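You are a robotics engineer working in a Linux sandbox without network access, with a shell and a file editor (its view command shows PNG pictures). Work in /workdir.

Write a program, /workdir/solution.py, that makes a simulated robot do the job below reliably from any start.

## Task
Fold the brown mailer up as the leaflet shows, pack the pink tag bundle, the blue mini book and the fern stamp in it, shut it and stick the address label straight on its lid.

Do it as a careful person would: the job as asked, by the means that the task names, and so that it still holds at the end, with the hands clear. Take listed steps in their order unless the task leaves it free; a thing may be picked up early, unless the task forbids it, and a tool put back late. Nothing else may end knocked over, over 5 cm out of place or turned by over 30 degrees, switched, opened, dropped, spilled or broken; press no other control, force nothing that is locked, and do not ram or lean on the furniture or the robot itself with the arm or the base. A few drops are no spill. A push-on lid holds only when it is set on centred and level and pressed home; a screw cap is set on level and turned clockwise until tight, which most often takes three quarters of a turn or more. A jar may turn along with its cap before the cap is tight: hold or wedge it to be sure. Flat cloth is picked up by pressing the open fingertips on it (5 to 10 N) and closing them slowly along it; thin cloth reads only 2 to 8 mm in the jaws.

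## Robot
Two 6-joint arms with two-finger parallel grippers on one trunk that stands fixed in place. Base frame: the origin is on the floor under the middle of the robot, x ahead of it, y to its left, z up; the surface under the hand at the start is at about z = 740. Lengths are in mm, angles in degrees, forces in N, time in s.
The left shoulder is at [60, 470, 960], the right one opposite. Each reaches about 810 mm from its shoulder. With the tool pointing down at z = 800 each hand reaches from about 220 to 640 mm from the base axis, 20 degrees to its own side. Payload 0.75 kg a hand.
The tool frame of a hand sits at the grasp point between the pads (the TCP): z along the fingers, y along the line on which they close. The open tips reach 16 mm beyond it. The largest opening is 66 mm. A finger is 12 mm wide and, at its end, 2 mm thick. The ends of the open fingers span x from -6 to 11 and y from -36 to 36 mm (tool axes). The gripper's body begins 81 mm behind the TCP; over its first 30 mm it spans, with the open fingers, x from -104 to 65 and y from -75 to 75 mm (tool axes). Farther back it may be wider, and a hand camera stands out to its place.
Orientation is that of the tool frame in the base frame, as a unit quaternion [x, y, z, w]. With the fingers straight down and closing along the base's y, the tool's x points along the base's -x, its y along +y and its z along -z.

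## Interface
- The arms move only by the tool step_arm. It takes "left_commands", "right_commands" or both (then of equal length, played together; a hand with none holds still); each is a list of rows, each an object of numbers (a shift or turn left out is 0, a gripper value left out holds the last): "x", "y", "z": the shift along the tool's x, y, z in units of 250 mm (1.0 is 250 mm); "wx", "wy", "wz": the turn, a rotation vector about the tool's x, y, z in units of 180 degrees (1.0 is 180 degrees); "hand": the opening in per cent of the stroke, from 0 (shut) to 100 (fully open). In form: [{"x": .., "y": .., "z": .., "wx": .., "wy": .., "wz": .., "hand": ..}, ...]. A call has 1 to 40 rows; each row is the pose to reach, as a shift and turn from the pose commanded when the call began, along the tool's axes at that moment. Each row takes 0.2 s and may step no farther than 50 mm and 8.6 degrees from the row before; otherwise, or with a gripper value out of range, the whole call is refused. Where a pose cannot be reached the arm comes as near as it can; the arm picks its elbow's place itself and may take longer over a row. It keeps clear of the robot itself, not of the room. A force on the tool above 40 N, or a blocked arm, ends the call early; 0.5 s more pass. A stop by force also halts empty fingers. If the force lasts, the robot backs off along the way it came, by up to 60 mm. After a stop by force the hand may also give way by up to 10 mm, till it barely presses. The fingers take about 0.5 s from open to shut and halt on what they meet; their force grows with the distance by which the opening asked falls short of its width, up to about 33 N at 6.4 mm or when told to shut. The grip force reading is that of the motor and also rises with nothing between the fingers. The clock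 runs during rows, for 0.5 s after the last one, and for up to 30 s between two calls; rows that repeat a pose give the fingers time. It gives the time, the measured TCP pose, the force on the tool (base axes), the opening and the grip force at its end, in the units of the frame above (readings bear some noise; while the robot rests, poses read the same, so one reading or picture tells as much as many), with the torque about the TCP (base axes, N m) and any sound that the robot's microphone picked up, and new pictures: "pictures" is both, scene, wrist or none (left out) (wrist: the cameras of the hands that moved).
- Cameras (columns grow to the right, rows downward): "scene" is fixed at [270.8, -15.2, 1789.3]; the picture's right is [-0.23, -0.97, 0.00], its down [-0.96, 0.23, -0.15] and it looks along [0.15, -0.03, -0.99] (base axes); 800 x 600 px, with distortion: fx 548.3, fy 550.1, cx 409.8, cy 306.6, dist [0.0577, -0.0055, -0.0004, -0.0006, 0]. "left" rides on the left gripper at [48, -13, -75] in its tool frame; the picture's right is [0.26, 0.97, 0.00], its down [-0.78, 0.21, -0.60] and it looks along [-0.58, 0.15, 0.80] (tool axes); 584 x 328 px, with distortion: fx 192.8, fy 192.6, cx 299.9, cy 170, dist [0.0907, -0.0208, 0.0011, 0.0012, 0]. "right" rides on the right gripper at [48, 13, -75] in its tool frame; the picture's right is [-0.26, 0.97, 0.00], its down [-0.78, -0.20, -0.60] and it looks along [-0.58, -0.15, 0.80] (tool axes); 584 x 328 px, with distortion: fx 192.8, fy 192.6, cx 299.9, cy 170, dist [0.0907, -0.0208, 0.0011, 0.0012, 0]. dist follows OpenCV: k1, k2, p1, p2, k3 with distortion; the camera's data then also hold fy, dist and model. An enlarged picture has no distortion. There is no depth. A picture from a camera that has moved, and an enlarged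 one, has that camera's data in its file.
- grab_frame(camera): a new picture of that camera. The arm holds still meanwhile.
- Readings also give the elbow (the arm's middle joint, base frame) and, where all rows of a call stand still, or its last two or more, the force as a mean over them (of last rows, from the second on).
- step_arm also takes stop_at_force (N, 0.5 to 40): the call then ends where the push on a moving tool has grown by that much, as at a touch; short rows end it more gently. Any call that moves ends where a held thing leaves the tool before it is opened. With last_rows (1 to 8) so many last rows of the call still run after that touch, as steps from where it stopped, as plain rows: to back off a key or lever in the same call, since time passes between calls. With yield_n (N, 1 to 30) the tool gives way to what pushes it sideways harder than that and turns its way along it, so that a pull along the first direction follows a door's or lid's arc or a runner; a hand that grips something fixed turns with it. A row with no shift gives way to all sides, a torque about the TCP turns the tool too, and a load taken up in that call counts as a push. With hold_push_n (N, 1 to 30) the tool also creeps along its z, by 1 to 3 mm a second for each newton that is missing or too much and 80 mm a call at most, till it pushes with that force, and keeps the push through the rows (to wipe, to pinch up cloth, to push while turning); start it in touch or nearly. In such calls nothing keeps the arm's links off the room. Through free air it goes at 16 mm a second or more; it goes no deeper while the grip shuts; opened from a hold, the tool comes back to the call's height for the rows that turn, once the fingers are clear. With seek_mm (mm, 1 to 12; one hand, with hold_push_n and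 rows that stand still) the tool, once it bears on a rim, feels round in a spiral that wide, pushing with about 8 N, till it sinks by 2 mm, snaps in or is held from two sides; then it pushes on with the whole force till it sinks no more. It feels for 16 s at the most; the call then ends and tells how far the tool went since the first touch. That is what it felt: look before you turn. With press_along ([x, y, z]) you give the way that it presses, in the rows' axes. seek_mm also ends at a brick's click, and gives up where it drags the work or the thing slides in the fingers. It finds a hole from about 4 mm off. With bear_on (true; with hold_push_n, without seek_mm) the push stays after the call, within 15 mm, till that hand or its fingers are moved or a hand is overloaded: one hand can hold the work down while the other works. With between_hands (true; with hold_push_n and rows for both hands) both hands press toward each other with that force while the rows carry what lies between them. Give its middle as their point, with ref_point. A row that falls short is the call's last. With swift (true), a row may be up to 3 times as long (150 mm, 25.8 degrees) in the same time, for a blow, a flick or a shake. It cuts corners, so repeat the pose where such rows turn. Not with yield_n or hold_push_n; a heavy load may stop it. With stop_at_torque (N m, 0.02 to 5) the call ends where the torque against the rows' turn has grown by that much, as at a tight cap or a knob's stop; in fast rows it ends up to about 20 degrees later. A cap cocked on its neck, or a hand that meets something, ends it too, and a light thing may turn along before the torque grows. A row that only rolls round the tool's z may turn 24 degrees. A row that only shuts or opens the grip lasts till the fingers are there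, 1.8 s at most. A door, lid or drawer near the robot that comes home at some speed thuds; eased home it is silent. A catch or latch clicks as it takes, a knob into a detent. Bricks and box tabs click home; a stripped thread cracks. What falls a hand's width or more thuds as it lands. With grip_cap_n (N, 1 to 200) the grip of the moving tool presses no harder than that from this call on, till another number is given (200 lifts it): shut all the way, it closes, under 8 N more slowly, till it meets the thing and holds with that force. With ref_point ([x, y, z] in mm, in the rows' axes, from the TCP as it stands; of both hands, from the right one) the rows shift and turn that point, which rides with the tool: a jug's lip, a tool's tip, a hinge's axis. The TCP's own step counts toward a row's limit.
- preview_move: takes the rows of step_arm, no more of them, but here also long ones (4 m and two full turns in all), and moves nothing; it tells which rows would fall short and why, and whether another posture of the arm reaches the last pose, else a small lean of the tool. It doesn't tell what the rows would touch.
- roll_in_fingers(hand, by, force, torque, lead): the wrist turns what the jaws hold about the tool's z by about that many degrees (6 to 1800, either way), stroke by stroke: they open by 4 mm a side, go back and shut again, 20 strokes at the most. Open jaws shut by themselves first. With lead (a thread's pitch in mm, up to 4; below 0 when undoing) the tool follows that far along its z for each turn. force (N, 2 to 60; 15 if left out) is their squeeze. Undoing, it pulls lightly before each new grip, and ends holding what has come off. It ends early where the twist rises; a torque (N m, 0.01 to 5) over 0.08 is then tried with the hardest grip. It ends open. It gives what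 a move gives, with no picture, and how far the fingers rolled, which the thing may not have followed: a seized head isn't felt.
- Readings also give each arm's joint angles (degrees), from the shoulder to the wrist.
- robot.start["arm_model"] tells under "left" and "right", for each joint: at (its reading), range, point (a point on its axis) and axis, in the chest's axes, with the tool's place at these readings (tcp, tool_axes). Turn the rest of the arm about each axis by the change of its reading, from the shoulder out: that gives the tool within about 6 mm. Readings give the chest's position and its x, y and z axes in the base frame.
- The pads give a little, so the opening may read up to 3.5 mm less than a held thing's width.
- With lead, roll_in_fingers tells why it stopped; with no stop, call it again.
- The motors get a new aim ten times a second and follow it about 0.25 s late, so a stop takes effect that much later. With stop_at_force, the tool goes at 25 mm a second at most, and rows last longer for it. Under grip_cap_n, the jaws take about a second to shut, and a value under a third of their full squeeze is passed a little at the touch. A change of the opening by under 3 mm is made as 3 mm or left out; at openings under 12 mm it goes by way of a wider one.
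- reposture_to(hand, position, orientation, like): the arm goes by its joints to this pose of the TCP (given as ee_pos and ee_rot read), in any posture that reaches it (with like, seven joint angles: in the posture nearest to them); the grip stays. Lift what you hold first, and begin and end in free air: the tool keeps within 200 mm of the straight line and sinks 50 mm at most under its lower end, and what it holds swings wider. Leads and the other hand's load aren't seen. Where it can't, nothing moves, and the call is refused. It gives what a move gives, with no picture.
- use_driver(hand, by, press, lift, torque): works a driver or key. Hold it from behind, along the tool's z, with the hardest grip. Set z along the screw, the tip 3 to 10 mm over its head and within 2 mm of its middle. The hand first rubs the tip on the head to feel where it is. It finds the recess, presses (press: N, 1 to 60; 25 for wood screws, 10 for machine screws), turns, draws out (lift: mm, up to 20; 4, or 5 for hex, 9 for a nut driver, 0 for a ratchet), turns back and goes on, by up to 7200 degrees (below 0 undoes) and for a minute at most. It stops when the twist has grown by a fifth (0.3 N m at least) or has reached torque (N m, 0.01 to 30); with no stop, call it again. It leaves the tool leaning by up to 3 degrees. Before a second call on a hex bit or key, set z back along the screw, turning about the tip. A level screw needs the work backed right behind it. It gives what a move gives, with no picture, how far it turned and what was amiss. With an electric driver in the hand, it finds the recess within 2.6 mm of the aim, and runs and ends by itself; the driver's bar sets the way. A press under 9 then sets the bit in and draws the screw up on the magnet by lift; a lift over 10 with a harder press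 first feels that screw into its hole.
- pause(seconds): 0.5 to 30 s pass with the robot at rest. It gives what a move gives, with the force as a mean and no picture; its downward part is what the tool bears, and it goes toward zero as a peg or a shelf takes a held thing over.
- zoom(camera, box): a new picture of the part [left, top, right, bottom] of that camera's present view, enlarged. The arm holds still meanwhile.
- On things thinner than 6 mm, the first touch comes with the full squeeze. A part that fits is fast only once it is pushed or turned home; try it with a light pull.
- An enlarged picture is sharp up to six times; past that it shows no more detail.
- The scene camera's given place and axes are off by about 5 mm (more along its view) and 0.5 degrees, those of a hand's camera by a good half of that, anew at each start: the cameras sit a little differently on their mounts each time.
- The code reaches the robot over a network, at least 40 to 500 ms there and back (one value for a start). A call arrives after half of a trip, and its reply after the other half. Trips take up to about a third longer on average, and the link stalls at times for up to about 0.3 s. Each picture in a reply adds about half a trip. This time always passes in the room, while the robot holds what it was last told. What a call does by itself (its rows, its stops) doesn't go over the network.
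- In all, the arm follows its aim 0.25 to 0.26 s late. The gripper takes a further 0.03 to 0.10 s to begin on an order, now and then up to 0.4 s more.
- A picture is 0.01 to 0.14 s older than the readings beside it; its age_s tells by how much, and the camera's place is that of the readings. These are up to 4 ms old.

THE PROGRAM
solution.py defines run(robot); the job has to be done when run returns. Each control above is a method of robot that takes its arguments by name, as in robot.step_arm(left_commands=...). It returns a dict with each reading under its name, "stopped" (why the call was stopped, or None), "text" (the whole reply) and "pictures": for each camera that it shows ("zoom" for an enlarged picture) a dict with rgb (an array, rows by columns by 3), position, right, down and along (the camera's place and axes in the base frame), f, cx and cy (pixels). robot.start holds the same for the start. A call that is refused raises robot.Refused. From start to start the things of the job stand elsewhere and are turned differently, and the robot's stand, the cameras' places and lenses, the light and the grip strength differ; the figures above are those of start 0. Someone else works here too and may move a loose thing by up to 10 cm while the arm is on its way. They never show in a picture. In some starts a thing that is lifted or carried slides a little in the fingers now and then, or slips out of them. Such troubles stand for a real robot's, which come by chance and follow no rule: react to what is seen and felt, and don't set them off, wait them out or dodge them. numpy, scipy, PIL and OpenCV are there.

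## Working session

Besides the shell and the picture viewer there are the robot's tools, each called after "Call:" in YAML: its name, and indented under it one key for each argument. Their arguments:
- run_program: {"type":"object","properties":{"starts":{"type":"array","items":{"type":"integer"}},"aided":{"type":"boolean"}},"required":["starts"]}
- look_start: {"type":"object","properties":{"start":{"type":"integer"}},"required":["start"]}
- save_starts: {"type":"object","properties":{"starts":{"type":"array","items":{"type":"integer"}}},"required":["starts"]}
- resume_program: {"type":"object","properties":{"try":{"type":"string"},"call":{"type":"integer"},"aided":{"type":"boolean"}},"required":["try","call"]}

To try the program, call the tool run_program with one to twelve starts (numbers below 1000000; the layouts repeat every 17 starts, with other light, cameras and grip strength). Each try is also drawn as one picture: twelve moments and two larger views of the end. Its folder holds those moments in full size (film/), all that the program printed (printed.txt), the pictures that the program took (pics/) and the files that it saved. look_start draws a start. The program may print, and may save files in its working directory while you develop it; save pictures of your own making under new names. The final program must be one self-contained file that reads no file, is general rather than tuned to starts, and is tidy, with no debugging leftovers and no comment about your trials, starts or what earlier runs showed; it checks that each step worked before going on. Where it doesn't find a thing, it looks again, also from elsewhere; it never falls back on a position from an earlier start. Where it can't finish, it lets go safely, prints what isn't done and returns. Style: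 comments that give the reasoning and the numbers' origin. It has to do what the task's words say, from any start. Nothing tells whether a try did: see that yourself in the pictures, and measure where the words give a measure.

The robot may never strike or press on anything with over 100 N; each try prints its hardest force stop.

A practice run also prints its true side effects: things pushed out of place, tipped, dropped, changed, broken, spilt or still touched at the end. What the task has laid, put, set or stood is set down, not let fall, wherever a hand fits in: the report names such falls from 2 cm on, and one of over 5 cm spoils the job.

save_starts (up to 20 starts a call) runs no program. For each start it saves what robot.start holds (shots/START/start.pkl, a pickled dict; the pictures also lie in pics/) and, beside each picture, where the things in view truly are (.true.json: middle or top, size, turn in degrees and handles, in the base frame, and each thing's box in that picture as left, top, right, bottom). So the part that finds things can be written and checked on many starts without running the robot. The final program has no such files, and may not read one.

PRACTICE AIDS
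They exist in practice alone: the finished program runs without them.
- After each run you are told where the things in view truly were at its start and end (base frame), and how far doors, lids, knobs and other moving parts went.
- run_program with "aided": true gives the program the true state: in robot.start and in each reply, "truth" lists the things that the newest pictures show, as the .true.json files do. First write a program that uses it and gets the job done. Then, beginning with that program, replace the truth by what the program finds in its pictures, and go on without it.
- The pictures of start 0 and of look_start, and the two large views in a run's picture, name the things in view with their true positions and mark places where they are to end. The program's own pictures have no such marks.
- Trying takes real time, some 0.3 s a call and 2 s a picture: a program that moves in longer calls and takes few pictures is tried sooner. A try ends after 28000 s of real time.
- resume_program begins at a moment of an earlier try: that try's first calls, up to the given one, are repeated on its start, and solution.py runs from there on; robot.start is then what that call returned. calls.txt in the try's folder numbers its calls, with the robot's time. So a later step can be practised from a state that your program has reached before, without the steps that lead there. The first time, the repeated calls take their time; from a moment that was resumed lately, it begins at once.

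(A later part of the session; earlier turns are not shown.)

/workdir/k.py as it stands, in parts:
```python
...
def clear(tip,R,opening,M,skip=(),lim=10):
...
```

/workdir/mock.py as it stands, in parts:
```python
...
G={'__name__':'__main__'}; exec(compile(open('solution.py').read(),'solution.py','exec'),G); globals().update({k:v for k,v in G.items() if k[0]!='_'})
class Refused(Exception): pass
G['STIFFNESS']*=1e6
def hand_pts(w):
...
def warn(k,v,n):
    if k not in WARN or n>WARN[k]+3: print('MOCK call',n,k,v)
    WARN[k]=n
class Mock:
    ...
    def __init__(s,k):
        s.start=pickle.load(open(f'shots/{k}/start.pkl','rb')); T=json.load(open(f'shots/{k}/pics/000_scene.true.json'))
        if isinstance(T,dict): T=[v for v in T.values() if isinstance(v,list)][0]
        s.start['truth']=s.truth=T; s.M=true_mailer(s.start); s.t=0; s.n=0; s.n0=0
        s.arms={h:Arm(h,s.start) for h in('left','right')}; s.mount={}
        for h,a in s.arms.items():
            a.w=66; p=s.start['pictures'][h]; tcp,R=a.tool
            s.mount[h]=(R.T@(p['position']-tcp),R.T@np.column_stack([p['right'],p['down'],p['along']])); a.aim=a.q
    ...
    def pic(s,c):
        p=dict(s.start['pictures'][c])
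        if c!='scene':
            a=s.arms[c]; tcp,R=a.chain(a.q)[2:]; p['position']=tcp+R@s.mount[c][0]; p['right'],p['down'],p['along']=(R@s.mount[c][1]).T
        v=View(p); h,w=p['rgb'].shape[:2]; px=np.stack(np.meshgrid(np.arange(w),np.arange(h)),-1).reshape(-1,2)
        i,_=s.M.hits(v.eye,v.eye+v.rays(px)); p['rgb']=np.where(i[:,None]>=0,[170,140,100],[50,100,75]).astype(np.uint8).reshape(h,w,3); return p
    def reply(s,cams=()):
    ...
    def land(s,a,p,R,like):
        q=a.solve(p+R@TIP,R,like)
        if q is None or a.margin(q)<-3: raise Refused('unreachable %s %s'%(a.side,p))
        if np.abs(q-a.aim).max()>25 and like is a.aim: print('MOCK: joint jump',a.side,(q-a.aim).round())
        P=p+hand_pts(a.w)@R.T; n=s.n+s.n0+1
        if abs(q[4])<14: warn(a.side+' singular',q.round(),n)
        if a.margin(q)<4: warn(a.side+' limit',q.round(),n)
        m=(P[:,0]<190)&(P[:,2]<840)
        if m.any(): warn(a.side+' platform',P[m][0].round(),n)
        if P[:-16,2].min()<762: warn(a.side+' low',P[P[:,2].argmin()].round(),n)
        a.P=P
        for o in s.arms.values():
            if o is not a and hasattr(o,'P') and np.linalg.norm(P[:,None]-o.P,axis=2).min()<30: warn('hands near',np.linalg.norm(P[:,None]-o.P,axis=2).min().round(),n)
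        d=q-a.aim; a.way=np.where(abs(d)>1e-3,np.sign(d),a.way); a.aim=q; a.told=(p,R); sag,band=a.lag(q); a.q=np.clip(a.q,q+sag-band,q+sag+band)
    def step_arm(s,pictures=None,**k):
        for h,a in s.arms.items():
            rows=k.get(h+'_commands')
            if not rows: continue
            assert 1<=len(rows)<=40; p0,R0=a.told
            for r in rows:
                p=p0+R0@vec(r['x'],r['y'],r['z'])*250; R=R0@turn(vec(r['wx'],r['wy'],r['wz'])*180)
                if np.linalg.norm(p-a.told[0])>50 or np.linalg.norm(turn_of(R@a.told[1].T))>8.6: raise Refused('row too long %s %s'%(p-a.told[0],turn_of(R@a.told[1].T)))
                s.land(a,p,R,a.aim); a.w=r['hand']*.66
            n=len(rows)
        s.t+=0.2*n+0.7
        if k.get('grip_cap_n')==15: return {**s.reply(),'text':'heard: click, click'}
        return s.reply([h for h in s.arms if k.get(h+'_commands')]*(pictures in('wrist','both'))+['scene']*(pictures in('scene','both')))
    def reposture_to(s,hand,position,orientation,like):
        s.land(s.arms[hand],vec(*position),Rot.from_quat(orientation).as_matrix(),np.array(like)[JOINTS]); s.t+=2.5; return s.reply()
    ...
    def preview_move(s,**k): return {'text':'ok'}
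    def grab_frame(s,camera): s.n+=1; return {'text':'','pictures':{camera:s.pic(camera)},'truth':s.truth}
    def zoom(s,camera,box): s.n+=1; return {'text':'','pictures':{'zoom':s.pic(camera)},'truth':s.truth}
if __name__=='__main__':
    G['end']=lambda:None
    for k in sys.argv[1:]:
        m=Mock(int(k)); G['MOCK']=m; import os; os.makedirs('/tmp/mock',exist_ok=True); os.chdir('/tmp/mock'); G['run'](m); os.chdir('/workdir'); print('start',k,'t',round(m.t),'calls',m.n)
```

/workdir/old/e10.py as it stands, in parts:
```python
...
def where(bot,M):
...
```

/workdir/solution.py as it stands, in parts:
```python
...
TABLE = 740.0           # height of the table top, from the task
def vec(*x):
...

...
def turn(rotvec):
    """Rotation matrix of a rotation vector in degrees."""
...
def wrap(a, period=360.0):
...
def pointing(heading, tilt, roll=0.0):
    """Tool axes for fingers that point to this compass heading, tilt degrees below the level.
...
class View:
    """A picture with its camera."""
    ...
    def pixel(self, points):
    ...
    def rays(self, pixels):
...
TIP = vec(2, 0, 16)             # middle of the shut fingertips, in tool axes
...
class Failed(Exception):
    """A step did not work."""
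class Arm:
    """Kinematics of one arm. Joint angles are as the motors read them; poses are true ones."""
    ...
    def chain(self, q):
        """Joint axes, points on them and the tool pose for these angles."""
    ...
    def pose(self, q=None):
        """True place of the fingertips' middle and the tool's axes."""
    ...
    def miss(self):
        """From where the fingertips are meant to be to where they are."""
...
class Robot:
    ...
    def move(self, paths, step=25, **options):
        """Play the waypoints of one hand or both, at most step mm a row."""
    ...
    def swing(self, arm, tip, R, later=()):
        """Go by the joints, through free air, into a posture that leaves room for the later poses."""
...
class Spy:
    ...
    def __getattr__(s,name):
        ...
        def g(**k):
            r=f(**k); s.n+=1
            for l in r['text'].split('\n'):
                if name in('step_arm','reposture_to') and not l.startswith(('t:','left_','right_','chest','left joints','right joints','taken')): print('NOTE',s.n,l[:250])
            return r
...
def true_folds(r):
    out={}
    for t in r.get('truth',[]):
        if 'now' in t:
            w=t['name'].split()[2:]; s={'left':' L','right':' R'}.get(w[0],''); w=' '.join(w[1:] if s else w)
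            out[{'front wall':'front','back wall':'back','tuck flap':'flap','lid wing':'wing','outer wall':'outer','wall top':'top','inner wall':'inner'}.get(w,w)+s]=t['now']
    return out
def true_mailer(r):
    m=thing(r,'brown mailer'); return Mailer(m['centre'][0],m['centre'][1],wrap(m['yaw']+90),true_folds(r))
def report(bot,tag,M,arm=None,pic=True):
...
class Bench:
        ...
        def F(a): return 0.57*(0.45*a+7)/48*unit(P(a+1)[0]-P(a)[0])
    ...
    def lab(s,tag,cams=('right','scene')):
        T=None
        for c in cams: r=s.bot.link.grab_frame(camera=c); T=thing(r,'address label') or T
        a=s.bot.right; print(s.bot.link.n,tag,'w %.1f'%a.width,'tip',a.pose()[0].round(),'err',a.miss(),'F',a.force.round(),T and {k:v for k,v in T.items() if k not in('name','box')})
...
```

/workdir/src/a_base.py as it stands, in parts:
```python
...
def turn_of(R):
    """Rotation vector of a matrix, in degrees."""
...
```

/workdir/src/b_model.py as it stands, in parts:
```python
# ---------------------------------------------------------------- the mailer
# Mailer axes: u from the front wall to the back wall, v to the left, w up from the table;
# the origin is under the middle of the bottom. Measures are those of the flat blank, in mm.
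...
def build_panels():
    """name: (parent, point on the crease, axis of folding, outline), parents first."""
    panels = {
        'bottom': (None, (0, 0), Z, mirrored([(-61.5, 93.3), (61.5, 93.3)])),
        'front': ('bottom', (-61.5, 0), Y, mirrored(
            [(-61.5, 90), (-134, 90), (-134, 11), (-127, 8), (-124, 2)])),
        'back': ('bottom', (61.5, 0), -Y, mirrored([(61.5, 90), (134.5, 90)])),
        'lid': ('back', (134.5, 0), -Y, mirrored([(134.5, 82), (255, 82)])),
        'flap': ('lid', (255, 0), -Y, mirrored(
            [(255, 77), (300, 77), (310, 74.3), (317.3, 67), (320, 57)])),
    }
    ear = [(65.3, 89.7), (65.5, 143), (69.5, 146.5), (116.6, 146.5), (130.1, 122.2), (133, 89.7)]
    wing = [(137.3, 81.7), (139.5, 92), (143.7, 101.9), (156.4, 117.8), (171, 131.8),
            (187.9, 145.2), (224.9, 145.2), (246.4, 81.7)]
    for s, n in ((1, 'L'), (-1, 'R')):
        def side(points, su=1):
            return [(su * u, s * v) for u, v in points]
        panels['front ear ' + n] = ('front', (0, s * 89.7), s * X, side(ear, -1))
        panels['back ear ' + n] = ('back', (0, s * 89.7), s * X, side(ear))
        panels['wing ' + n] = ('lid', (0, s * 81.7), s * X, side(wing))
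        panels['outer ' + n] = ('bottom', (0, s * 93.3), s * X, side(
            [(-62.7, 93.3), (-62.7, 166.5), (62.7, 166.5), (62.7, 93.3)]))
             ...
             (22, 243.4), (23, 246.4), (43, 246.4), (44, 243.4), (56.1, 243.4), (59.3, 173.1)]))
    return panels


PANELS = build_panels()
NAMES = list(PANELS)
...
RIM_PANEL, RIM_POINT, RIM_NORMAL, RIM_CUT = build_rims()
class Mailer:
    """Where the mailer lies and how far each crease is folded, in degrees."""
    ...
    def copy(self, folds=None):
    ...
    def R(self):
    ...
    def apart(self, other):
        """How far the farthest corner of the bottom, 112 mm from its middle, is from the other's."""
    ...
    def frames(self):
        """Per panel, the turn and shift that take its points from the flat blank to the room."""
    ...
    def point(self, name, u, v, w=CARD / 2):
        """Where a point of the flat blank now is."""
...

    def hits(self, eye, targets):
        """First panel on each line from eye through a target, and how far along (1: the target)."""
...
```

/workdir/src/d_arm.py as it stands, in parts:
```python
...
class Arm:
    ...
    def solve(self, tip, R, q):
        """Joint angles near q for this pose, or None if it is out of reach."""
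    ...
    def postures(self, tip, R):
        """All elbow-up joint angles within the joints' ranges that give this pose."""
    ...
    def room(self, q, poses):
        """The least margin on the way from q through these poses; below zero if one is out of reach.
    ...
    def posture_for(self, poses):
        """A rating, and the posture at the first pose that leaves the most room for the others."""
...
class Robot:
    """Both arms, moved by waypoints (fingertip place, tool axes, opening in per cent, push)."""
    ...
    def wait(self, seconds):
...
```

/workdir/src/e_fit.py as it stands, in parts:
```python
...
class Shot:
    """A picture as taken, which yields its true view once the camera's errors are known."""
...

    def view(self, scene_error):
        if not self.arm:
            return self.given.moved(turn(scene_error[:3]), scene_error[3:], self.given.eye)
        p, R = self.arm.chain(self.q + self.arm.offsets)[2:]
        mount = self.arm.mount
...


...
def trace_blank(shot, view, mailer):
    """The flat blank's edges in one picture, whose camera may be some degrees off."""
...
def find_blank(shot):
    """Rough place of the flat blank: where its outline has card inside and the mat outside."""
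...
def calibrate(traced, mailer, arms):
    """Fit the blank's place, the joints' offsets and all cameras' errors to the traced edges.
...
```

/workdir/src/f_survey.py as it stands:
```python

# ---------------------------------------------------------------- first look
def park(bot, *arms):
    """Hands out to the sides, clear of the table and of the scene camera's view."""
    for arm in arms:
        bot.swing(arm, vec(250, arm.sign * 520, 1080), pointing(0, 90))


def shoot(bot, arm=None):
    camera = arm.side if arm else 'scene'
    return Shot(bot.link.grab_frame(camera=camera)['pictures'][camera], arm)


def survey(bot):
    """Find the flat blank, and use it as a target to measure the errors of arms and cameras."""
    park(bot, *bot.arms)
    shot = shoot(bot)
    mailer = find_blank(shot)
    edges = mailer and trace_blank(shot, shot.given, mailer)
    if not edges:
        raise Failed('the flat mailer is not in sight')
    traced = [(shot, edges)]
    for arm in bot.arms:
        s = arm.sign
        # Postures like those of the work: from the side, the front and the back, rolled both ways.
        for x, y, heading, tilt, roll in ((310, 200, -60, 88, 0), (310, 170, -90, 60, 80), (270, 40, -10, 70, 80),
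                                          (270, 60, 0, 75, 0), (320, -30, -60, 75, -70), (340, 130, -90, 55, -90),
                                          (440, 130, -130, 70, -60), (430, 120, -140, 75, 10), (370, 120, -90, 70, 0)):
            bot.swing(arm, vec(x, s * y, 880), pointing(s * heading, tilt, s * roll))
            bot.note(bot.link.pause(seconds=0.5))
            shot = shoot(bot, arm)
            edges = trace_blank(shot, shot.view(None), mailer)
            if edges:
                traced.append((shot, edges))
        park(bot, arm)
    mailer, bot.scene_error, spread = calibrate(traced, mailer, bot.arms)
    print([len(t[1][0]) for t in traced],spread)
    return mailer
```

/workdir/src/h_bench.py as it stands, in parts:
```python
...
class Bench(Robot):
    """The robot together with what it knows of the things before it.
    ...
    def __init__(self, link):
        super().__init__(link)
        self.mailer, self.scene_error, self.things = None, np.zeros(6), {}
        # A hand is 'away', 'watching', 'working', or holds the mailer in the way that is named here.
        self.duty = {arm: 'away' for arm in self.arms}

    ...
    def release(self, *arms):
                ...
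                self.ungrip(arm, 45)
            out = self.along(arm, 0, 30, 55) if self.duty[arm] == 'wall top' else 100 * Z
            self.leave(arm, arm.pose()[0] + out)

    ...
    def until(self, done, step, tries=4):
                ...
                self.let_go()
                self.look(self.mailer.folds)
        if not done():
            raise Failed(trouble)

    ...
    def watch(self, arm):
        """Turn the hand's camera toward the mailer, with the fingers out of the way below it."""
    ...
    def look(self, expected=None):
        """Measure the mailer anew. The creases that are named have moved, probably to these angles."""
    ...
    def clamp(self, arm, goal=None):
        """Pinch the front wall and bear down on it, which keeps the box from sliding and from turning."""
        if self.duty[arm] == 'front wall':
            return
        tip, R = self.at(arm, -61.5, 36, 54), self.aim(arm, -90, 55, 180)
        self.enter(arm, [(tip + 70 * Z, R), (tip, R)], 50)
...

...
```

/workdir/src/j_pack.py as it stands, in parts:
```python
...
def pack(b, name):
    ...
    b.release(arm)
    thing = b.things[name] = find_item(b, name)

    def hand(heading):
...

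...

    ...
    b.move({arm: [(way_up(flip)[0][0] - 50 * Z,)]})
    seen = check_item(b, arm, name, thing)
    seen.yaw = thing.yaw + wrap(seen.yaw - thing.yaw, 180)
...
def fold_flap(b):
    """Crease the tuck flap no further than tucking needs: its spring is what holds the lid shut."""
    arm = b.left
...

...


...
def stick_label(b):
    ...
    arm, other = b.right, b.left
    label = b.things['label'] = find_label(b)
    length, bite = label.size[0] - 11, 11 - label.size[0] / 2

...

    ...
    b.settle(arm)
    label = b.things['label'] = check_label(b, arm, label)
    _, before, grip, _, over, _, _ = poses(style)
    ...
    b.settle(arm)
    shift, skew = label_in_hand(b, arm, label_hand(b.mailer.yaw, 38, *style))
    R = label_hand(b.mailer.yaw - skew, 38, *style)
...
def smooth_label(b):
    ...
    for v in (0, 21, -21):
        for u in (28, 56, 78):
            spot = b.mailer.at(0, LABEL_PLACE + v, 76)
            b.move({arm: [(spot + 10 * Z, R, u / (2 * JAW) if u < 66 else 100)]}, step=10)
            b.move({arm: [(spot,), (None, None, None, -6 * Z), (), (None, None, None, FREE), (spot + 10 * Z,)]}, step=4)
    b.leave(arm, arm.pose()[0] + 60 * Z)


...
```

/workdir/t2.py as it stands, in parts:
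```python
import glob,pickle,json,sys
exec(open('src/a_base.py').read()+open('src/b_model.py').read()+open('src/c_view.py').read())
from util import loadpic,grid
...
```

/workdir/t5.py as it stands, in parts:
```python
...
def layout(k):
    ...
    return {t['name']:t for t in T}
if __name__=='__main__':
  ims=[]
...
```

View /workdir/view/g.png

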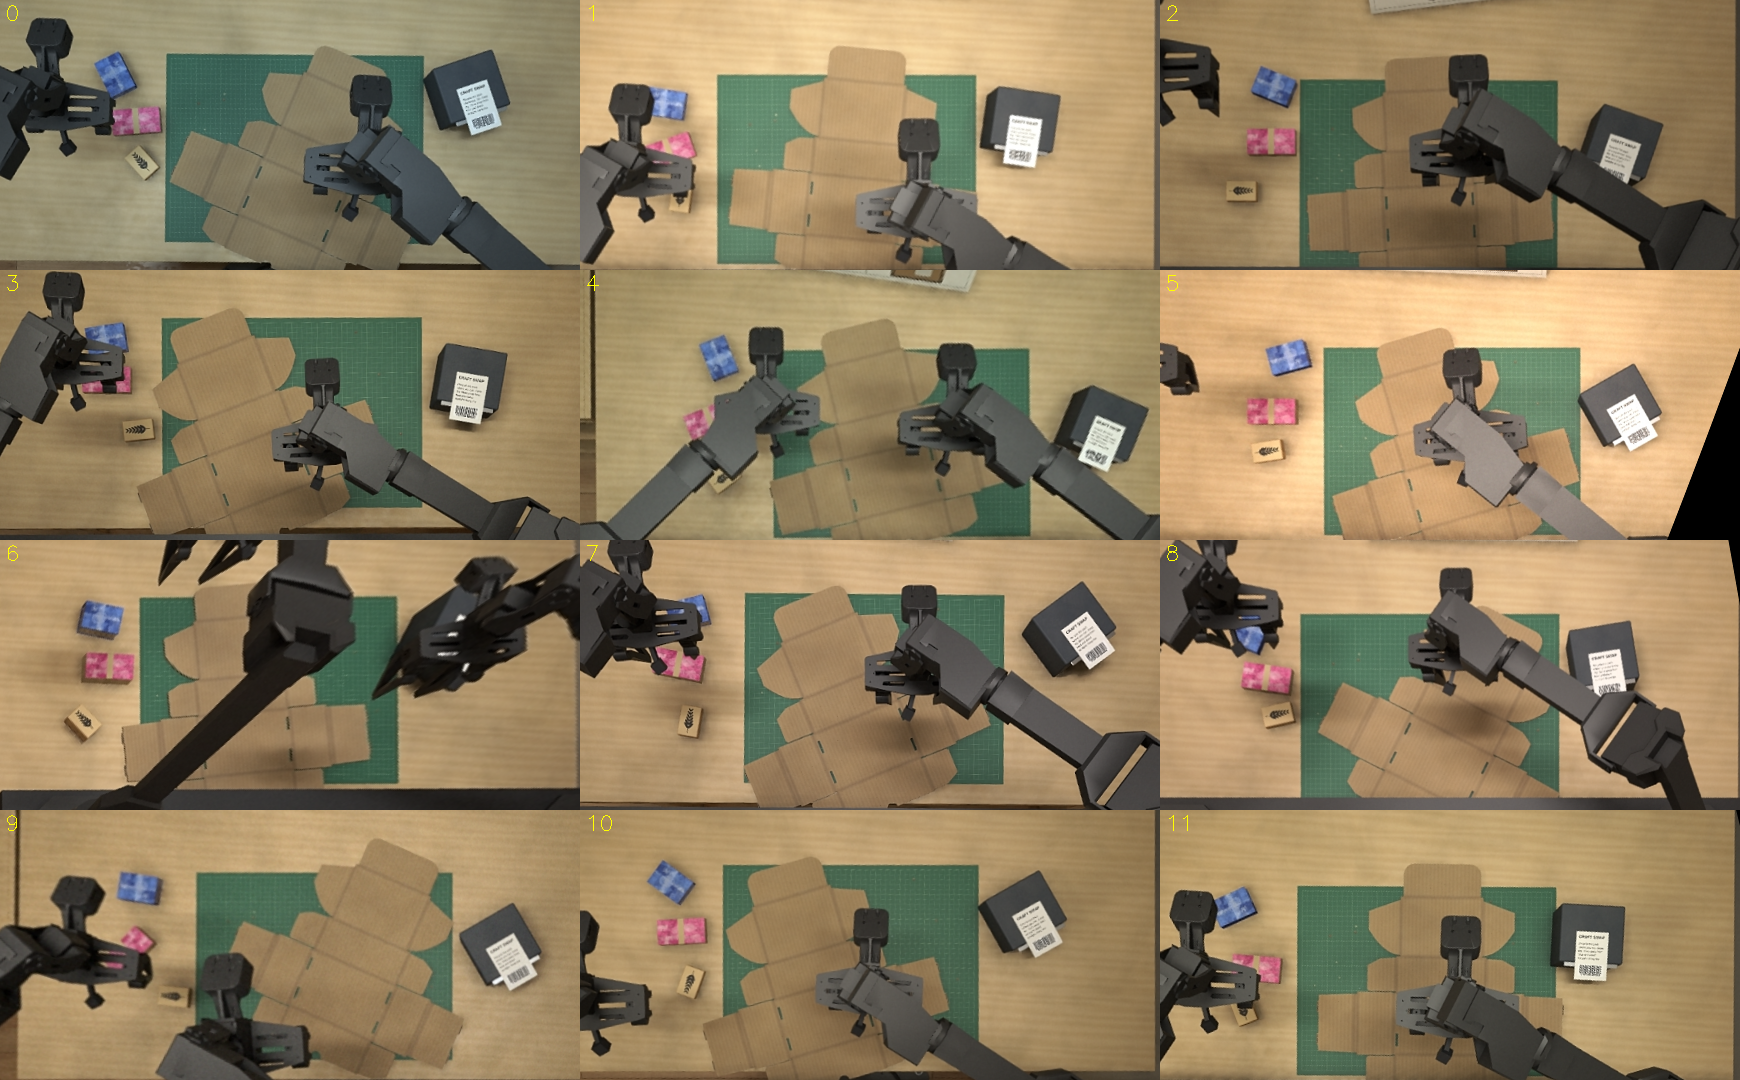

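```bash
cd /workdir && python3 - <<'E'
import glob,cv2,json
for f in sorted(glob.glob('runs/*/pics/*zoom.png'))[:14]:
    print(f,cv2.imread(f).shape,json.load(open(f[:-3]+'json'))['f'])
E
grep -n "zoom" runs/002*/solution.py | head; python3 - <<'E'
import pickle
st=pickle.load(open('/workdir/shots/0/start.pkl','rb')); print(st.keys()); print({k:(v if k!='rgb' else v.shape) for k,v in st['pictures']['left'].items()})
E
```

```text
runs/002_start0/pics/004_zoom.png (602, 800, 3) 2108.6
runs/002_start0/pics/005_zoom.png (602, 800, 3) 2232.5
runs/002_start0/pics/006_zoom.png (602, 800, 3) 4443.2
runs/002_start0/pics/007_zoom.png (602, 800, 3) 3691.2
runs/002_start0/pics/008_zoom.png (602, 800, 3) 1229.5
runs/002_start0/pics/009_zoom.png (602, 800, 3) 2939.9
runs/002_start0/pics/010_zoom.png (602, 800, 3) 2939.9
runs/002_start0/pics/011_zoom.png (602, 800, 3) 2198.4
runs/002_start0/pics/012_zoom.png (602, 800, 3) 3161.7
runs/002_start0/pics/013_zoom.png (602, 800, 3) 2214.3
runs/003_start0/pics/004_zoom.png (602, 800, 3) 1823.4
runs/003_start0/pics/005_zoom.png (602, 800, 3) 4301.4
runs/003_start0/pics/007_zoom.png (602, 800, 3) 1823.4
runs/003_start0/pics/008_zoom.png (602, 800, 3) 4301.4
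12:        r=robot.zoom(camera='scene',box=box)
13:        print({k:(v if k!='rgb' else v.shape) for k,v in r['pictures']['zoom'].items()})
dict_keys(['stopped', 'text', 't', 'left_ee_pos', 'left_ee_rot', 'left_contact_force', 'left_wrist_torque', 'left_gripper_width', 'left_grasp_force', 'left_joint angles', 'left_elbow', 'right_ee_pos', 'right_ee_rot', 'right_contact_force', 'right_wrist_torque', 'right_gripper_width', 'right_grasp_force', 'right_joint angles', 'right_elbow', 'chest position', 'chest axes', 'pictures', 'arm_model'])
{'position': array([ 381.5,  288.9, 1059.2]), 'right': array([-0.2557,  0.9667,  0.011 ]), 'down': array([0.7843, 0.2008, 0.5871]), 'along': array([ 0.5653,  0.1588, -0.8094]), 'f': 192.8, 'cx': 299.9, 'cy': 170.0, 'fy': 192.6, 'dist': array([ 0.0907, -0.0208,  0.0011,  0.0012,  0.    ]), 'model': 'radial', 'age_s': 0.017, 'rgb': (328, 584, 3)}
```

```bash
cd /workdir && python3 - <<'E'
import re
def sub(f,a,b):
    s=open(f).read(); assert s.count(a)==1,(f,a,s.count(a)); open(f,'w').write(s.replace(a,b))
sub('src/e_fit.py','''    def view(self, scene_error):
        if not self.arm:''','''    def view(self, scene_error, q=None):
        """The camera's true view, or the one it would have with the arm's joints at q."""
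        if not self.arm:''')
sub('src/e_fit.py','''self.arm.chain(self.q + self.arm.offsets)[2:]''','''self.arm.chain((self.q if q is None else q) + self.arm.offsets)[2:]''')
open('src/b_model.py','a').write('''

# ---------------------------------------------------------------- the other things
# Length, width and height, largest first: the order in which they stack.
ITEMS = {'pink tag bundle': (95, 50, 16), 'blue mini book': (76, 54, 16), 'fern stamp': (60, 40, 17)}
LABEL_SIZE, FEEDER_SIZE, FEEDER_TOP = (90, 60, 0), (112, 118, 75), TABLE + 75
LABEL_PLACE = -20       # the leaflet shows the label this far to the right of the lid's middle
HOME = (366, -12, 0)    # where both hands can work all round the built box


class Thing:
    """A block: its middle, the heading of its long side, and its size."""

    def __init__(self, centre, yaw, size):
        self.centre, self.yaw, self.size = np.array(centre, float), yaw, np.array(size, float)

    def at(self, u, v, w=0):
        return self.centre + turn(Z * self.yaw) @ vec(u, v, w)

    def corners(self, margin=0):
        return np.array([self.at(*(self.size / 2 + margin) * (u, v, w))
                         for u in (1, -1) for v in (1, -1) for w in (1, -1)])

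    def gap(self, points):
        """How near these points come to the thing, as seen from above."""
        beyond = np.abs((points - self.centre) @ turn(Z * self.yaw))[:, :2] - self.size[:2] / 2
        return np.where(beyond.max(1) > 0, np.hypot(*np.maximum(beyond, 0).T), beyond.max(1)).min()
''')
open('src/f_survey.py','w').write('''

# ---------------------------------------------------------------- first look
def park(b, *arms):
    """Hands out to the sides, clear of the table and of the scene camera's view."""
    for arm in arms:
        b.swing(arm, vec(250, arm.sign * 520, 1080), pointing(0, 90))
        b.duty[arm] = 'away'


def shoot(b, arm=None):
    camera = arm.side if arm else 'scene'
    return Shot(b.link.grab_frame(camera=camera)['pictures'][camera], arm)


def close_up(b, arm, points):
    """An enlarged picture of these points; the robot widens the frame to the picture's shape."""
    view = b.cameras[arm].view(b.scene_error, arm and arm.q)
    size = vec(*view.rgb.shape[1::-1])
    pixels = np.clip(view.pixel(points), 0, size)
    # Past six times there is no more detail.
    span = size * np.clip(((np.ptp(pixels, axis=0) + 24) / size).max(), 1 / 6, 1)
    corner = np.clip((pixels.min(0) + pixels.max(0) - span) / 2, 0, size - span)
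    box = [int(x) for x in (*corner, *(corner + span))]
    return Shot(b.link.zoom(camera=arm.side if arm else 'scene', box=box)['pictures']['zoom'], arm)


def sight_blank(b):
    """The flat blank in the scene camera's picture: the picture, the rough place and the edges."""
    shot = shoot(b)
    mailer = find_blank(shot)
    if mailer:
        shot = close_up(b, None, mailer.outline())
        edges = trace_blank(shot, shot.given, mailer)
        if edges:
            return shot, mailer, edges
    raise Failed('the flat mailer is not in sight')


def measure_robot(b):
    """Use the flat blank as a target to measure the errors of arms and cameras."""
    park(b, *b.arms)
    shot, mailer, edges = sight_blank(b)
    traced = [(shot, edges)]
    for arm in b.arms:
        s = arm.sign
        # Postures like those of the work: from the side, the front and the back, rolled both ways.
        for x, y, heading, tilt, roll in ((310, 200, -60, 88, 0), (310, 170, -90, 60, 80), (270, 40, -10, 70, 80),
                                          (270, 60, 0, 75, 0), (320, -30, -60, 75, -70), (340, 130, -90, 55, -90),
                                          (440, 130, -130, 70, -60), (430, 120, -140, 75, 10), (370, 120, -90, 70, 0),
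                                          (320, 290, -78, 16, 180)):
            b.swing(arm, vec(x, s * y, 880 if tilt > 20 else 975), pointing(s * heading, tilt, s * roll))
            b.wait(0.5)
            shot = shoot(b, arm)
            edges = trace_blank(shot, shot.view(None), mailer)
            if edges:
                traced.append((shot, edges))
        park(b, arm)
    # The blank has to have lain still meanwhile, and each hand has to have seen it from most places.
    if sight_blank(b)[1].apart(mailer) > 12 or min(sum(s.arm is arm for s, _ in traced) for arm in b.arms) < 6:
        raise Failed('the mailer was not seen lying still')
    mailer, scene_error, spread = calibrate(traced, mailer, b.arms)
    if spread > 1:
        raise Failed('the pictures of the mailer do not agree')
    b.mailer, b.scene_error = mailer, scene_error


def survey(b):
    b.until(lambda: b.mailer, lambda: measure_robot(b), 3)
    for name in ITEMS:
        find_item(b, name)
    find_label(b)
''')
sub('src/b_model.py','''    def hits(self''','''    def outline(self):
        """Points along all edges and creases."""
        Rs, ts = self.frames()
        return np.einsum('nij,nj->ni', Rs[RIM_PANEL], RIM_POINT) + ts[RIM_PANEL]

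    def hits(self''')
sub('src/h_bench.py','''        self.mailer, self.scene_error, self.things = None, np.zeros(6), {}
''','''        self.cameras = {arm: Shot(link.start['pictures'][arm.side if arm else 'scene'], arm)
                        for arm in (None, *self.arms)}
        self.mailer, self.scene_error, self.things = None, np.zeros(6), {}
        self.locked, self.packed, self.stuck = set(), [], False
''')
sub('src/h_bench.py','''                self.look(self.mailer.folds)
''','''                if self.mailer:
                    self.look(self.mailer.folds)
''')
sub('src/h_bench.py','''        if self.duty[arm] == 'front wall':
            return
''','''        if self.duty[arm] == 'front wall' and not goal:
            return
''')
sub('src/j_pack.py','''    thing = b.things[name] = find_item(b, name)
''','''    thing = find_item(b, name)
''')
sub('src/j_pack.py','''    label = b.things['label'] = find_label(b)
''','''    label = find_label(b)
''')
sub('src/j_pack.py','''        for u in (28, 56, 78):
            spot = b.mailer.at(0, LABEL_PLACE + v, 76)
            b.move({arm: [(spot + 10 * Z, R, u / (2 * JAW) if u < 66 else 100)]}, step=10)
''','''        for u, opening in ((0, 40), (7, 100), (-7, 100)):
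            spot = b.mailer.at(u, LABEL_PLACE + v, 76)
            b.move({arm: [(spot + 10 * Z, R, opening)]}, step=10)
''')
E
cat > dev.py <<'E'

# ---- dev helpers
import pickle,base64,os,io,traceback,time,sys
np.set_printoptions(precision=1, suppress=True, linewidth=220)
STATE=None; TRUTH=True; STOP_AT=None; MOCKED=False
class Spy:
    def __init__(s,r): s.r=r; s.start=r.start; s.Refused=r.Refused; s.n=0; s.truth={}; s.t=0; s.pics=[]
    def __getattr__(s,name):
        f=getattr(s.r,name)
        def g(**k):
            r=f(**k); s.n+=1; s.t=r.get('t',s.t)
            if name in('zoom','grab_frame'): s.truth.update({t['name']:t for t in r.get('truth') or []}); s.pics.append(s.n)
            for l in r['text'].split('\n'):
                if name in('step_arm','reposture_to') and not l.startswith(('t:','left_','right_','chest','left joints','right joints','taken')) and l: print('  NOTE',s.n,l[:200])
            return r
        return g
def part_name(t):
    w=t['name'].split()[2:]; s={'left':' L','right':' R'}.get(w[0],''); w=' '.join(w[1:] if s else w)
    return {'front wall':'front','back wall':'back','tuck flap':'flap','lid wing':'wing','outer wall':'outer','wall top':'top','inner wall':'inner'}.get(w,w)+s
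def centre_of(n):
    o=np.array(PANELS[n][3],float); return (o.min(0)+o.max(0))/2
def true_state(T,guess):
    m=T.get('brown mailer')
    if m is None: return None,set()
    parts={part_name(t):t for t in T.values() if 'now' in t and t['name'].startswith('brown')}
    M=Mailer(m['centre'][0],m['centre'][1],wrap(m['yaw']+90),{**guess,**{n:t['now'] for n,t in parts.items()}})
    free=set()
    for n in parts:
        p=PANELS[n][0]
        while p!='bottom': free.add(p); p=PANELS[p][0]
    free=sorted(free-set(parts))
    if free:
        from scipy.optimize import least_squares
        f=lambda x:np.concatenate([M.copy(dict(zip(free,x))).point(n,*centre_of(n))-vec(*t['centre']) for n,t in parts.items()]+[0.02*(x-[M.folds[n] for n in free])])
        M.folds.update(zip(free,least_squares(f,[M.folds[n] for n in free]).x))
    M.tilt=m.get('tilt',0)
    return M,set(parts)|set(free)
def mine(b,p):
    c,off=b.OFF; return turn(Z*off[2])@(vec(*p)-c)+c+vec(off[0],off[1],0)
def short(M,known=NAMES,skip=True):
    return ' '.join('%s=%.0f%s'%(n.replace('front','F').replace('back','B').replace('ear','e').replace('inner','i').replace('outer','o').replace('top','t').replace('wing','w').replace(' ',''),M.folds[n],'?'*(n not in known)) for n in NAMES if abs(M.folds[n])>1.5)+' @%.0f,%.0f,%.1f'%(M.x,M.y,M.yaw)
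def caller():
    f=sys._getframe(1); out=[]
    while f:
        n=f.f_code.co_name
        if n not in('track','look','<lambda>','until','run','real_run','wrapped','<module>','<listcomp>','<genexpr>') and n in globals() or n in('moved','hold','clamp','steady','slide'): out.append(n)
        f=f.f_back
    return '<'.join(out[:3])
def record(b,kind,shots,**more):
    if MOCKED: return
    d=dict(kind=kind,shots=[(n,s.arm and s.arm.side,s.arm and s.q) for n,s in zip(b.link.pics[-len(shots):],shots)],scene_error=b.scene_error,
           arms={a.side:dict(offsets=a.offsets,mount=a.mount,q=a.q,duty=b.duty[a],width=a.width) for a in b.arms},truth=dict(b.link.truth),OFF=getattr(b,'OFF',None),**more)
    with open('look_%04d.pkl'%b.link.n,'wb') as f: pickle.dump(d,f)
def plain(M): return M and (M.x,M.y,M.yaw,dict(M.folds))
real_shots=Bench.shots
def spy_shots(b,points):
    b.link.truth.clear(); b.taken=real_shots(b,points); return b.taken
Bench.shots=spy_shots
real_track=globals().get('track')
def track(b,mailer,loose):
    if MOCKED: b.shots(mailer.outline()); return mailer
    t0=time.process_time(); seen=None
    if real_track:
        try: seen=real_track(b,mailer,loose)
        except Failed as e:
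            print('  track failed',e)
            if not TRUTH: record(b,'track',b.taken,prior=plain(mailer),loose=loose,true=None,known=set(),where=caller()); raise
    else: b.shots(mailer.outline())
    shots=b.taken; pics=list(b.link.pics); dt=time.process_time()-t0
    T,known=true_state(b.link.truth,(seen or mailer).folds)
    if TRUTH and (T is None or set(loose[:4])-known):
        for c in('scene','left','right'): b.link.grab_frame(camera=c)
        T,known=true_state(b.link.truth,(seen or mailer).folds)
    b.link.pics=pics; tilt=0
    if T and hasattr(b,'OFF'): tilt=T.tilt; T=Mailer(*mine(b,(T.x,T.y,0))[:2],T.yaw+b.OFF[1][2],T.folds)
    record(b,'track',shots,prior=plain(mailer),loose=loose,true=plain(T),known=known,where=caller(),seen=plain(seen))
    line='%d %ds %s: %s'%(b.link.n,b.link.t,caller(),short(T,known) if T else short(seen or mailer))+(' tilt %d'%tilt if tilt else '')
    if T and seen:
        bad={n:round(seen.folds[n]-T.folds[n]) for n in known if abs(seen.folds[n]-T.folds[n])>(4 if n[:3] not in('top','inn') else 15)}
        line+=' | err %.1f %.1f %.1f %s'%(seen.x-T.x,seen.y-T.y,seen.yaw-T.yaw,bad or '')
    print(line)
    return (T or seen or mailer) if TRUTH else seen
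def true_thing(b,name,size):
    t=b.link.truth.get(name)
    if t: return Thing(mine(b,t['centre']),t['yaw']+b.OFF[1][2]+90*(t['size'][1]>t['size'][0]),size)
def wrap_finder(fname,tname,size):
    real=globals().get(fname)
    def wrapped(b,*a):
        name=tname(*a); b.link.truth.clear(); n0=len(b.link.pics); seen=None; arm=a[0] if a and isinstance(a[0],Arm) else None
        if real and not MOCKED:
            try: seen=real(b,*a)
            except Failed as e:
                print('  %s failed'%fname,e)
                if not TRUTH: raise
        elif arm: close_up(b,arm,a[-1].corners(25))
        else:
            for h in b.arms: b.watch(h)
            shoot(b)
        T=hasattr(b,'OFF') and true_thing(b,name,size(*a))
        if not T and TRUTH:
            for c in('scene','left','right'): b.link.grab_frame(camera=c)
            T=true_thing(b,name,size(*a))
        if not MOCKED:
            with open('look_%04d.pkl'%b.link.n,'wb') as f: pickle.dump(dict(kind=fname,name=name,pics=b.link.pics[n0:],scene_error=b.scene_error,arm=arm and arm.side,arms={h.side:dict(offsets=h.offsets,mount=h.mount,q=h.q) for h in b.arms},truth=dict(b.link.truth),OFF=getattr(b,'OFF',None),mailer=plain(b.mailer)),f)
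            print(b.link.n,fname,name,T and (T.centre.round(),round(T.yaw)),seen and (('err',seen.centre-T.centre,round(wrap(seen.yaw-T.yaw,180),1)) if T else (seen.centre.round(),round(seen.yaw))))
        if not TRUTH: return seen
        T=T or seen or (a[-1] if arm else None)
        if not T: raise Failed('no truth for '+name)
        if name=='address label':
            T.yaw=wrap(T.yaw,180); b.things['label']=T; b.things['feeder']=Thing(T.at(38,0,-37),T.yaw,FEEDER_SIZE)
        else: b.things[name]=T
        return T
    globals()[fname]=wrapped
wrap_finder('find_item',lambda n:n,lambda n:ITEMS[n]); wrap_finder('check_item',lambda a,n,t:n,lambda a,n,t:ITEMS[n])
wrap_finder('find_label',lambda:'address label',lambda:LABEL_SIZE); wrap_finder('check_label',lambda a,t:'address label',lambda a,t:LABEL_SIZE)
if 'label_in_hand' not in globals():
    def label_in_hand(b,arm,R):
        b.link.truth.clear(); tip=arm.pose()[0]; pts=np.array([tip+vec(u,v,w) for u in(-20,90) for v in(-45,45) for w in(-70,10)])
        shots=[close_up(b,a,pts) for a in(None,*b.arms)]; record(b,'label',shots,mailer=plain(b.mailer)); print('label in hand',b.link.truth.get('address label'),tip)
        return np.zeros(3),0
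real_measure=measure_robot
def measure_robot(b):
    if MOCKED:
        b.link.grab_frame(camera='scene'); b.mailer=true_state(b.link.truth,{})[0]; park(b,*b.arms)
    else: real_measure(b)
    T=true_state(b.link.truth,{})[0]
    if T: b.OFF=vec(T.x,T.y,0),vec(b.mailer.x-T.x,b.mailer.y-T.y,b.mailer.yaw-T.yaw)
    print('survey',short(b.mailer),T and b.OFF[1],b.left.offsets,b.right.offsets)
class Pk(pickle.Pickler):
    def persistent_id(s,o): return o.__name__ if isinstance(o,type) and o.__module__==Arm.__module__ else None
class Unpk(pickle.Unpickler):
    def persistent_load(s,n): return globals()[n]
def save(b):
    if MOCKED: return
    d={k:v for k,v in b.__dict__.items() if k not in('link','reply','taken','cameras')}
    cams={a:{**s.__dict__,'tint':None,'given':{**s.given.__dict__,'rgb':s.given.rgb.shape}} for a,s in b.cameras.items()}
    with open('ck_%04d.pkl'%b.link.n,'wb') as f: Pk(f).dump((d,cams,b.link.n))
real_until=Bench.until
def until(b,done,step,*a,**k):
    def logged():
        if b.mailer: save(b)
        if STOP_AT and STOP_AT(b): end(); raise SystemExit
        step()
    return real_until(b,done,logged,*a,**k)
Bench.until=until
real_grip=Bench.grip
def grip(b,arm,force):
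    real_grip(b,arm,force)
    if MOCKED: arm.width=next((s[1] for n,s in ITEMS.items() if n not in b.packed),0) if force==8 else 2.2
    else: print('  %d grip %.1f miss %s'%(b.link.n,arm.width,arm.miss()))
Bench.grip=grip
real_init=Bench.__init__
def init(b,link):
    if STATE is None: return real_init(b,link)
    d,cams,n=Unpk(io.BytesIO(base64.b64decode(STATE))).load(); b.__dict__.update(d); b.link=link; link.n=n; b.reply=link.start; b.cameras={}
    for a,s in cams.items():
        v=object.__new__(View); v.__dict__.update(s['given']); v.rgb=np.zeros(v.rgb,np.uint8); c=b.cameras[a]=object.__new__(Shot); c.__dict__.update(s); c.given=v
Bench.__init__=init
def end(): print("\n"*(0 if MOCKED else 4000))
real_run=run
def run(robot):
    try: real_run(Spy(robot))
    except SystemExit: return
    except Exception: print('CRASH',traceback.format_exc()[-900:])
    end()
E
cat > mk.sh <<'E'
# sh mk.sh [extra.py|-] [run call]
cat src/*.py dev.py > solution.py
if [ -n "$1" ] && [ "$1" != - ]; then cat $1 >> solution.py; fi
if [ -n "$2" ]; then f=$(ls runs/$2*/ck_$(printf %04d $3).pkl | tail -1); echo "STATE='$(base64 -w0 $f)'" >> solution.py; echo $f; fi
python3 -m py_compile solution.py
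E
python3 - <<'E'
s=open('/workdir/mock.py').read()
s=s.replace("G['STIFFNESS']*=1e6","G['STIFFNESS']*=1e6; G['MOCKED']=True")
s=s.replace("s.start['truth']=s.truth=T; s.M=true_mailer(s.start);","""for c in('left','right'): T+=json.load(open(f'shots/{k}/pics/000_{c}.true.json'))['things']
        s.start['truth']=s.truth=T; s.things={t['name']:t for t in T};""")
s=s.replace("""        v=View(p); h,w=p['rgb'].shape[:2]; px=np.stack(np.meshgrid(np.arange(w),np.arange(h)),-1).reshape(-1,2)
        i,_=s.M.hits(v.eye,v.eye+v.rays(px)); p['rgb']=np.where(i[:,None]>=0,[170,140,100],[50,100,75]).astype(np.uint8).reshape(h,w,3); return p""","        return p")
s=s.replace("s.land(a,p,R,a.aim); a.w=r['hand']*.66","s.land(a,p,R,a.aim); a.w=max(r['hand']*.66,s.floor(a))")
s=s.replace("    def step_arm(","""    def floor(s,a):
        f=sys._getframe()
        while f:
            n=f.f_code.co_name
            if n=='pack': return f.f_locals['thing'].size[1]
            if n in('fold_wing','roll_strip'): return 9
            f=f.f_back
        return 2.2
    def step_arm(""")
s=s.replace("if k.get('grip_cap_n')==15","if k.get('grip_cap_n')==30")
s=s.replace("print('MOCK call',n,k,v)","print('MOCK call',n,G['caller'](),k,v)")
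s=s.replace("        a.P=P\n","""        a.P=P
        lab=s.things.get('address label')
        if lab:
            L=Thing(lab['centre'],wrap(lab['yaw']+90,180),LABEL_SIZE); F=Thing(L.at(38,0),L.yaw,FEEDER_SIZE); Q=np.vstack([P,p+R@TIP]); Q=Q[Q[:,2]<820]
            if len(Q) and F.gap(Q)<5: warn(a.side+' feeder',round(F.gap(Q)),n)
        for nm in ITEMS:
            t=s.things.get(nm); Q=np.vstack([P]+[p+R@(TIP+sg*a.w/2*Y) for sg in(1,-1)]); Q=Q[Q[:,2]<762]
            if t and len(Q) and s.floor(a)<20 and Thing(t['centre'],t['yaw'],t['size']).gap(Q)<8: warn(a.side+' '+nm,round(Thing(t['centre'],t['yaw'],t['size']).gap(Q)),n)
""")
s=s.replace("    G['end']=lambda:None\n","")
open('/workdir/mock.py','w').write(s)
E
sh mk.sh && time python3 mock.py 16
```

```text
survey  @332,-29,3.0 [0. 0. 0.] [0. 0. 0. 0. 0. 0.] [0. 0. 0. 0. 0. 0.]
MOCK call 14 slide<fold_box left singular [ 46.  36. 101.  -0.  14.   0.]
MOCK call 14 slide<fold_box right singular [ 42.  29. 108.  -0.  14.   0.]
MOCK call 69 slide<fold_box right singular [ 39.  36. 101.  -2.  13.   2.]
the left hand cannot reach its work; letting go and looking again
the left hand cannot reach its work; letting go and looking again
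the left hand cannot reach its work; letting go and looking again
the left hand cannot reach its work; letting go and looking again
Stopped: the left hand cannot reach its work. Not done: folding the mailer, packing the pink tag bundle, packing the blue mini book, packing the fern stamp, shutting the mailer, sticking the label on, smoothing the label.

start 16 t 356 calls 179
real	0m3.177s
user	0m3.261s
sys	0m0.080s
```

```bash
cd /workdir && python3 - <<'E'
s=open('/workdir/dev.py').read()
s=s.replace("""raise SystemExit
        step()""","""raise SystemExit
        try: step()
        except Failed:
            print('  FAILED at',b.link.n,'>'.join('%s:%d'%(f.name,f.lineno) for f in traceback.extract_tb(sys.exc_info()[2])[1:] if f.name!='<lambda>'))
            if MOCKED: raise SystemExit
            raise""")
open('/workdir/dev.py','w').write(s)
s=open('/workdir/mock.py').read()
s=s.replace("if abs(q[4])<14:","if abs(q[4])<9:")
open('/workdir/mock.py','w').write(s)
E
sh mk.sh && time python3 mock.py 16
```

```text
survey  @332,-29,3.0 [0. 0. 0.] [0. 0. 0. 0. 0. 0.] [0. 0. 0. 0. 0. 0.]
MOCK call 69 slide<fold_box right singular [ 41.  32. 110.  -6.   9.   8.]
  FAILED at 140 fold_ear:1182>enter:827>swing:514
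start 16 t 303 calls 140
real	0m2.765s
user	0m2.910s
sys	0m0.060s
```

```bash
cd /workdir && cat > x1.py <<'E'
real_swing=Robot.swing
def swing(s,arm,tip,R,later=()):
    rating,q=arm.posture_for([(tip,R),*later])
    if rating<3:
        print('rating',round(rating,1),arm.side,caller(),short(s.mailer) if s.mailer else '')
        if rating<0:
          for q in arm.postures(tip,R):
            print('  from',q.round())
            for k in range(len(later)):
                r=arm.room(q,later[:k+1]); qq=q
                for p in later[:k+1]:
                    for part in (.25,.5,.75,1):
                        a,Ra=arm.pose(qq); qq2=arm.solve(a+(p[0]-a)*part,turn(turn_of(p[1]@Ra.T)*part)@Ra,qq)
                        if qq2 is None: break
                        qq=qq2
                print('    ',k,round(r),qq.round())
    return real_swing(s,arm,tip,R,later)
Robot.swing=swing
E
sh mk.sh x1.py && time python3 mock.py 16
```

```text
survey  @332,-29,3.0 [0. 0. 0.] [0. 0. 0. 0. 0. 0.] [0. 0. 0. 0. 0. 0.]
MOCK call 69 slide<fold_box right singular [ 41.  32. 110.  -6.   9.   8.]
rating -98.2 left swing<fold_ear<fold_box F=86 B=86 lid=-6 BeL=60 @322,-47,1.0
  from [ 45. -24. 133. -19.  40.  36.]
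     0 13 [ 64.  30. 107. -53.  27.  89.]
     1 13 [ 69.  42.  83. -39.  57. 102.]
     2 -99 [ 68.  58.  50. -31.  86. 112.]
     3 -99 [ 69.  37.  92. -43.  47.  99.]
     4 -99 [ 54. -17. 128. -33.  54.  71.]
  from [  45.  -24.  133.  161.  -40. -144.]
     0 13 [ 64.  30. 107. 127. -26. -91.]
     1 13 [ 69.  42.  83. 141. -57. -78.]
     2 -99 [ 68.  58.  50. 149. -86. -68.]
     3 -99 [ 69.  37.  92. 137. -47. -81.]
     4 -99 [  54.  -17.  128.  147.  -54. -109.]
  FAILED at 140 fold_ear:1182>enter:827>swing:1737>swing:514
start 16 t 303 calls 140
real	0m3.226s
user	0m3.355s
sys	0m0.064s
```

```bash
cd /workdir && cat > t7.py <<'E'
from t5 import *
def things(k):
    T=layout(k); out={}
    for n,s in ITEMS.items():
        t=T.get(n)
        if t: out[n]=Thing(t['centre'],t['yaw'],t['size'])
        else: print(k,'no',n)
    t=T['address label']; L=out['label']=Thing(t['centre'],wrap(t['yaw']+90,180),LABEL_SIZE); out['feeder']=Thing(L.at(38,0,-37),L.yaw,FEEDER_SIZE)
    return out,T['brown mailer']
def filled(rectangles):
    return [(u, v, 0) for u0, u1, v0, v1 in rectangles for u in np.linspace(u0, u1, 6) for v in np.linspace(v0, v1, 9)]
def card(panels): return list(RIM_POINT[np.isin(RIM_PANEL, [NAMES.index(name) for name in panels])])
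def rng(ys,ok):
    y=[a for a,o in zip(ys,ok) if o]; return '%4d..%-4d'%(y[0],y[-1]) if y else '   none   '
if __name__=='__main__':
  ys=np.arange(-150,151,2)
  for k in range(17):
    th,m=things(k); line='%2d start %4d,%4d,%3d '%(k,*m['centre'][:2],m['yaw']+90)
    for tag,x,P in (('front',397,card(NAMES)),('back',322,card([n for n in NAMES if not n.startswith('front')])),('stripL',322,card(['inner L','inner R'])+filled([(-55,10,246,285)]))):
        P=np.array(P)
        line+=' %s: items %s feeder %s'%(tag,*[rng(ys,[min(t.gap(P+vec(x,y,0)) for n,t in th.items() if (n in ITEMS)==it)>8 for y in ys]) for it in (True,False)])
    print(line)
E
python3 t7.py
```

```text
 0 start  313, -26,-23  front: items -150..-14  feeder  -76..150  back: items -150..-8   feeder -140..150  stripL: items -150..150  feeder -150..150 
 1 start  297,   7, -5  front: items -150..66   feeder   10..150  back: items -150..70   feeder  -20..150  stripL: items -150..32   feeder  -20..150 
 2 start  288,  17,  3  front: items -150..30   feeder  -18..150  back: items -150..106  feeder  -20..150  stripL: items -150..68   feeder  -20..150 
 3 start  312,  33, 21  front: items -150..-14  feeder  -48..150  back: items -150..-10  feeder -132..150  stripL: items -150..150  feeder -132..150 
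 4 start  301, -63, 13  front: items -150..-2   feeder -130..150  back: items -150..-10  feeder -130..150  stripL: items -150..-52  feeder -130..150 
 5 start  280, -38, 16  front: items -150..26   feeder  -32..150  back: items -150..50   feeder  -76..150  stripL: items -150..14   feeder  -76..150 
 6 start  317,  68,  5  front: items -150..48   feeder   26..150  back: items -150..110  feeder  -74..150  stripL: items -150..84   feeder -150..150 
 7 start  311, -17, 23  front: items -150..56   feeder -134..150  back: items -150..56   feeder -150..150  stripL: items -150..24   feeder -150..150 
 8 start  266,   2,-27  front: items -150..34   feeder   -6..150  back: items -150..32   feeder  -24..150  stripL: items -150..28   feeder  -24..150 
 9 start  366,-118,-24  front: items -150..-70  feeder -116..150  back: items -150..-70  feeder -150..150  stripL: items -150..150  feeder -150..150 
10 start  306,  71, 16  front: items -150..60   feeder  -26..150  back: items -150..68   feeder  -84..150  stripL: items -150..68   feeder -150..150 
11 start  289,  -8, -1  front: items -150..54   feeder   28..150  back: items -150..60   feeder   -2..150  stripL: items -150..60   feeder   -2..150 
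12 start  314, -55,  8  front: items -150..30   feeder  -78..150  back: items -150..10   feeder  -82..150  stripL: items -150..-28  feeder  -82..150 
13 start  314, -12,-22  front: items -150..8    feeder  -58..150  back: items -150..12   feeder  -82..150  stripL: items -150..150  feeder  -82..150 
14 start  291, -12,-19  front: items -150..64   feeder  -40..150  back: items -150..80   feeder  -40..150  stripL: items -150..66   feeder  -40..150 
15 start  310,  61, 11  front: items -150..58   feeder  -34..150  back: items -150..100  feeder -134..150  stripL: items -150..86   feeder -150..150 
16 start  332, -29,  3  front: items -150..44   feeder  -30..150  back: items -150..4    feeder  -62..150  stripL: items -150..-38  feeder  -62..150 
```

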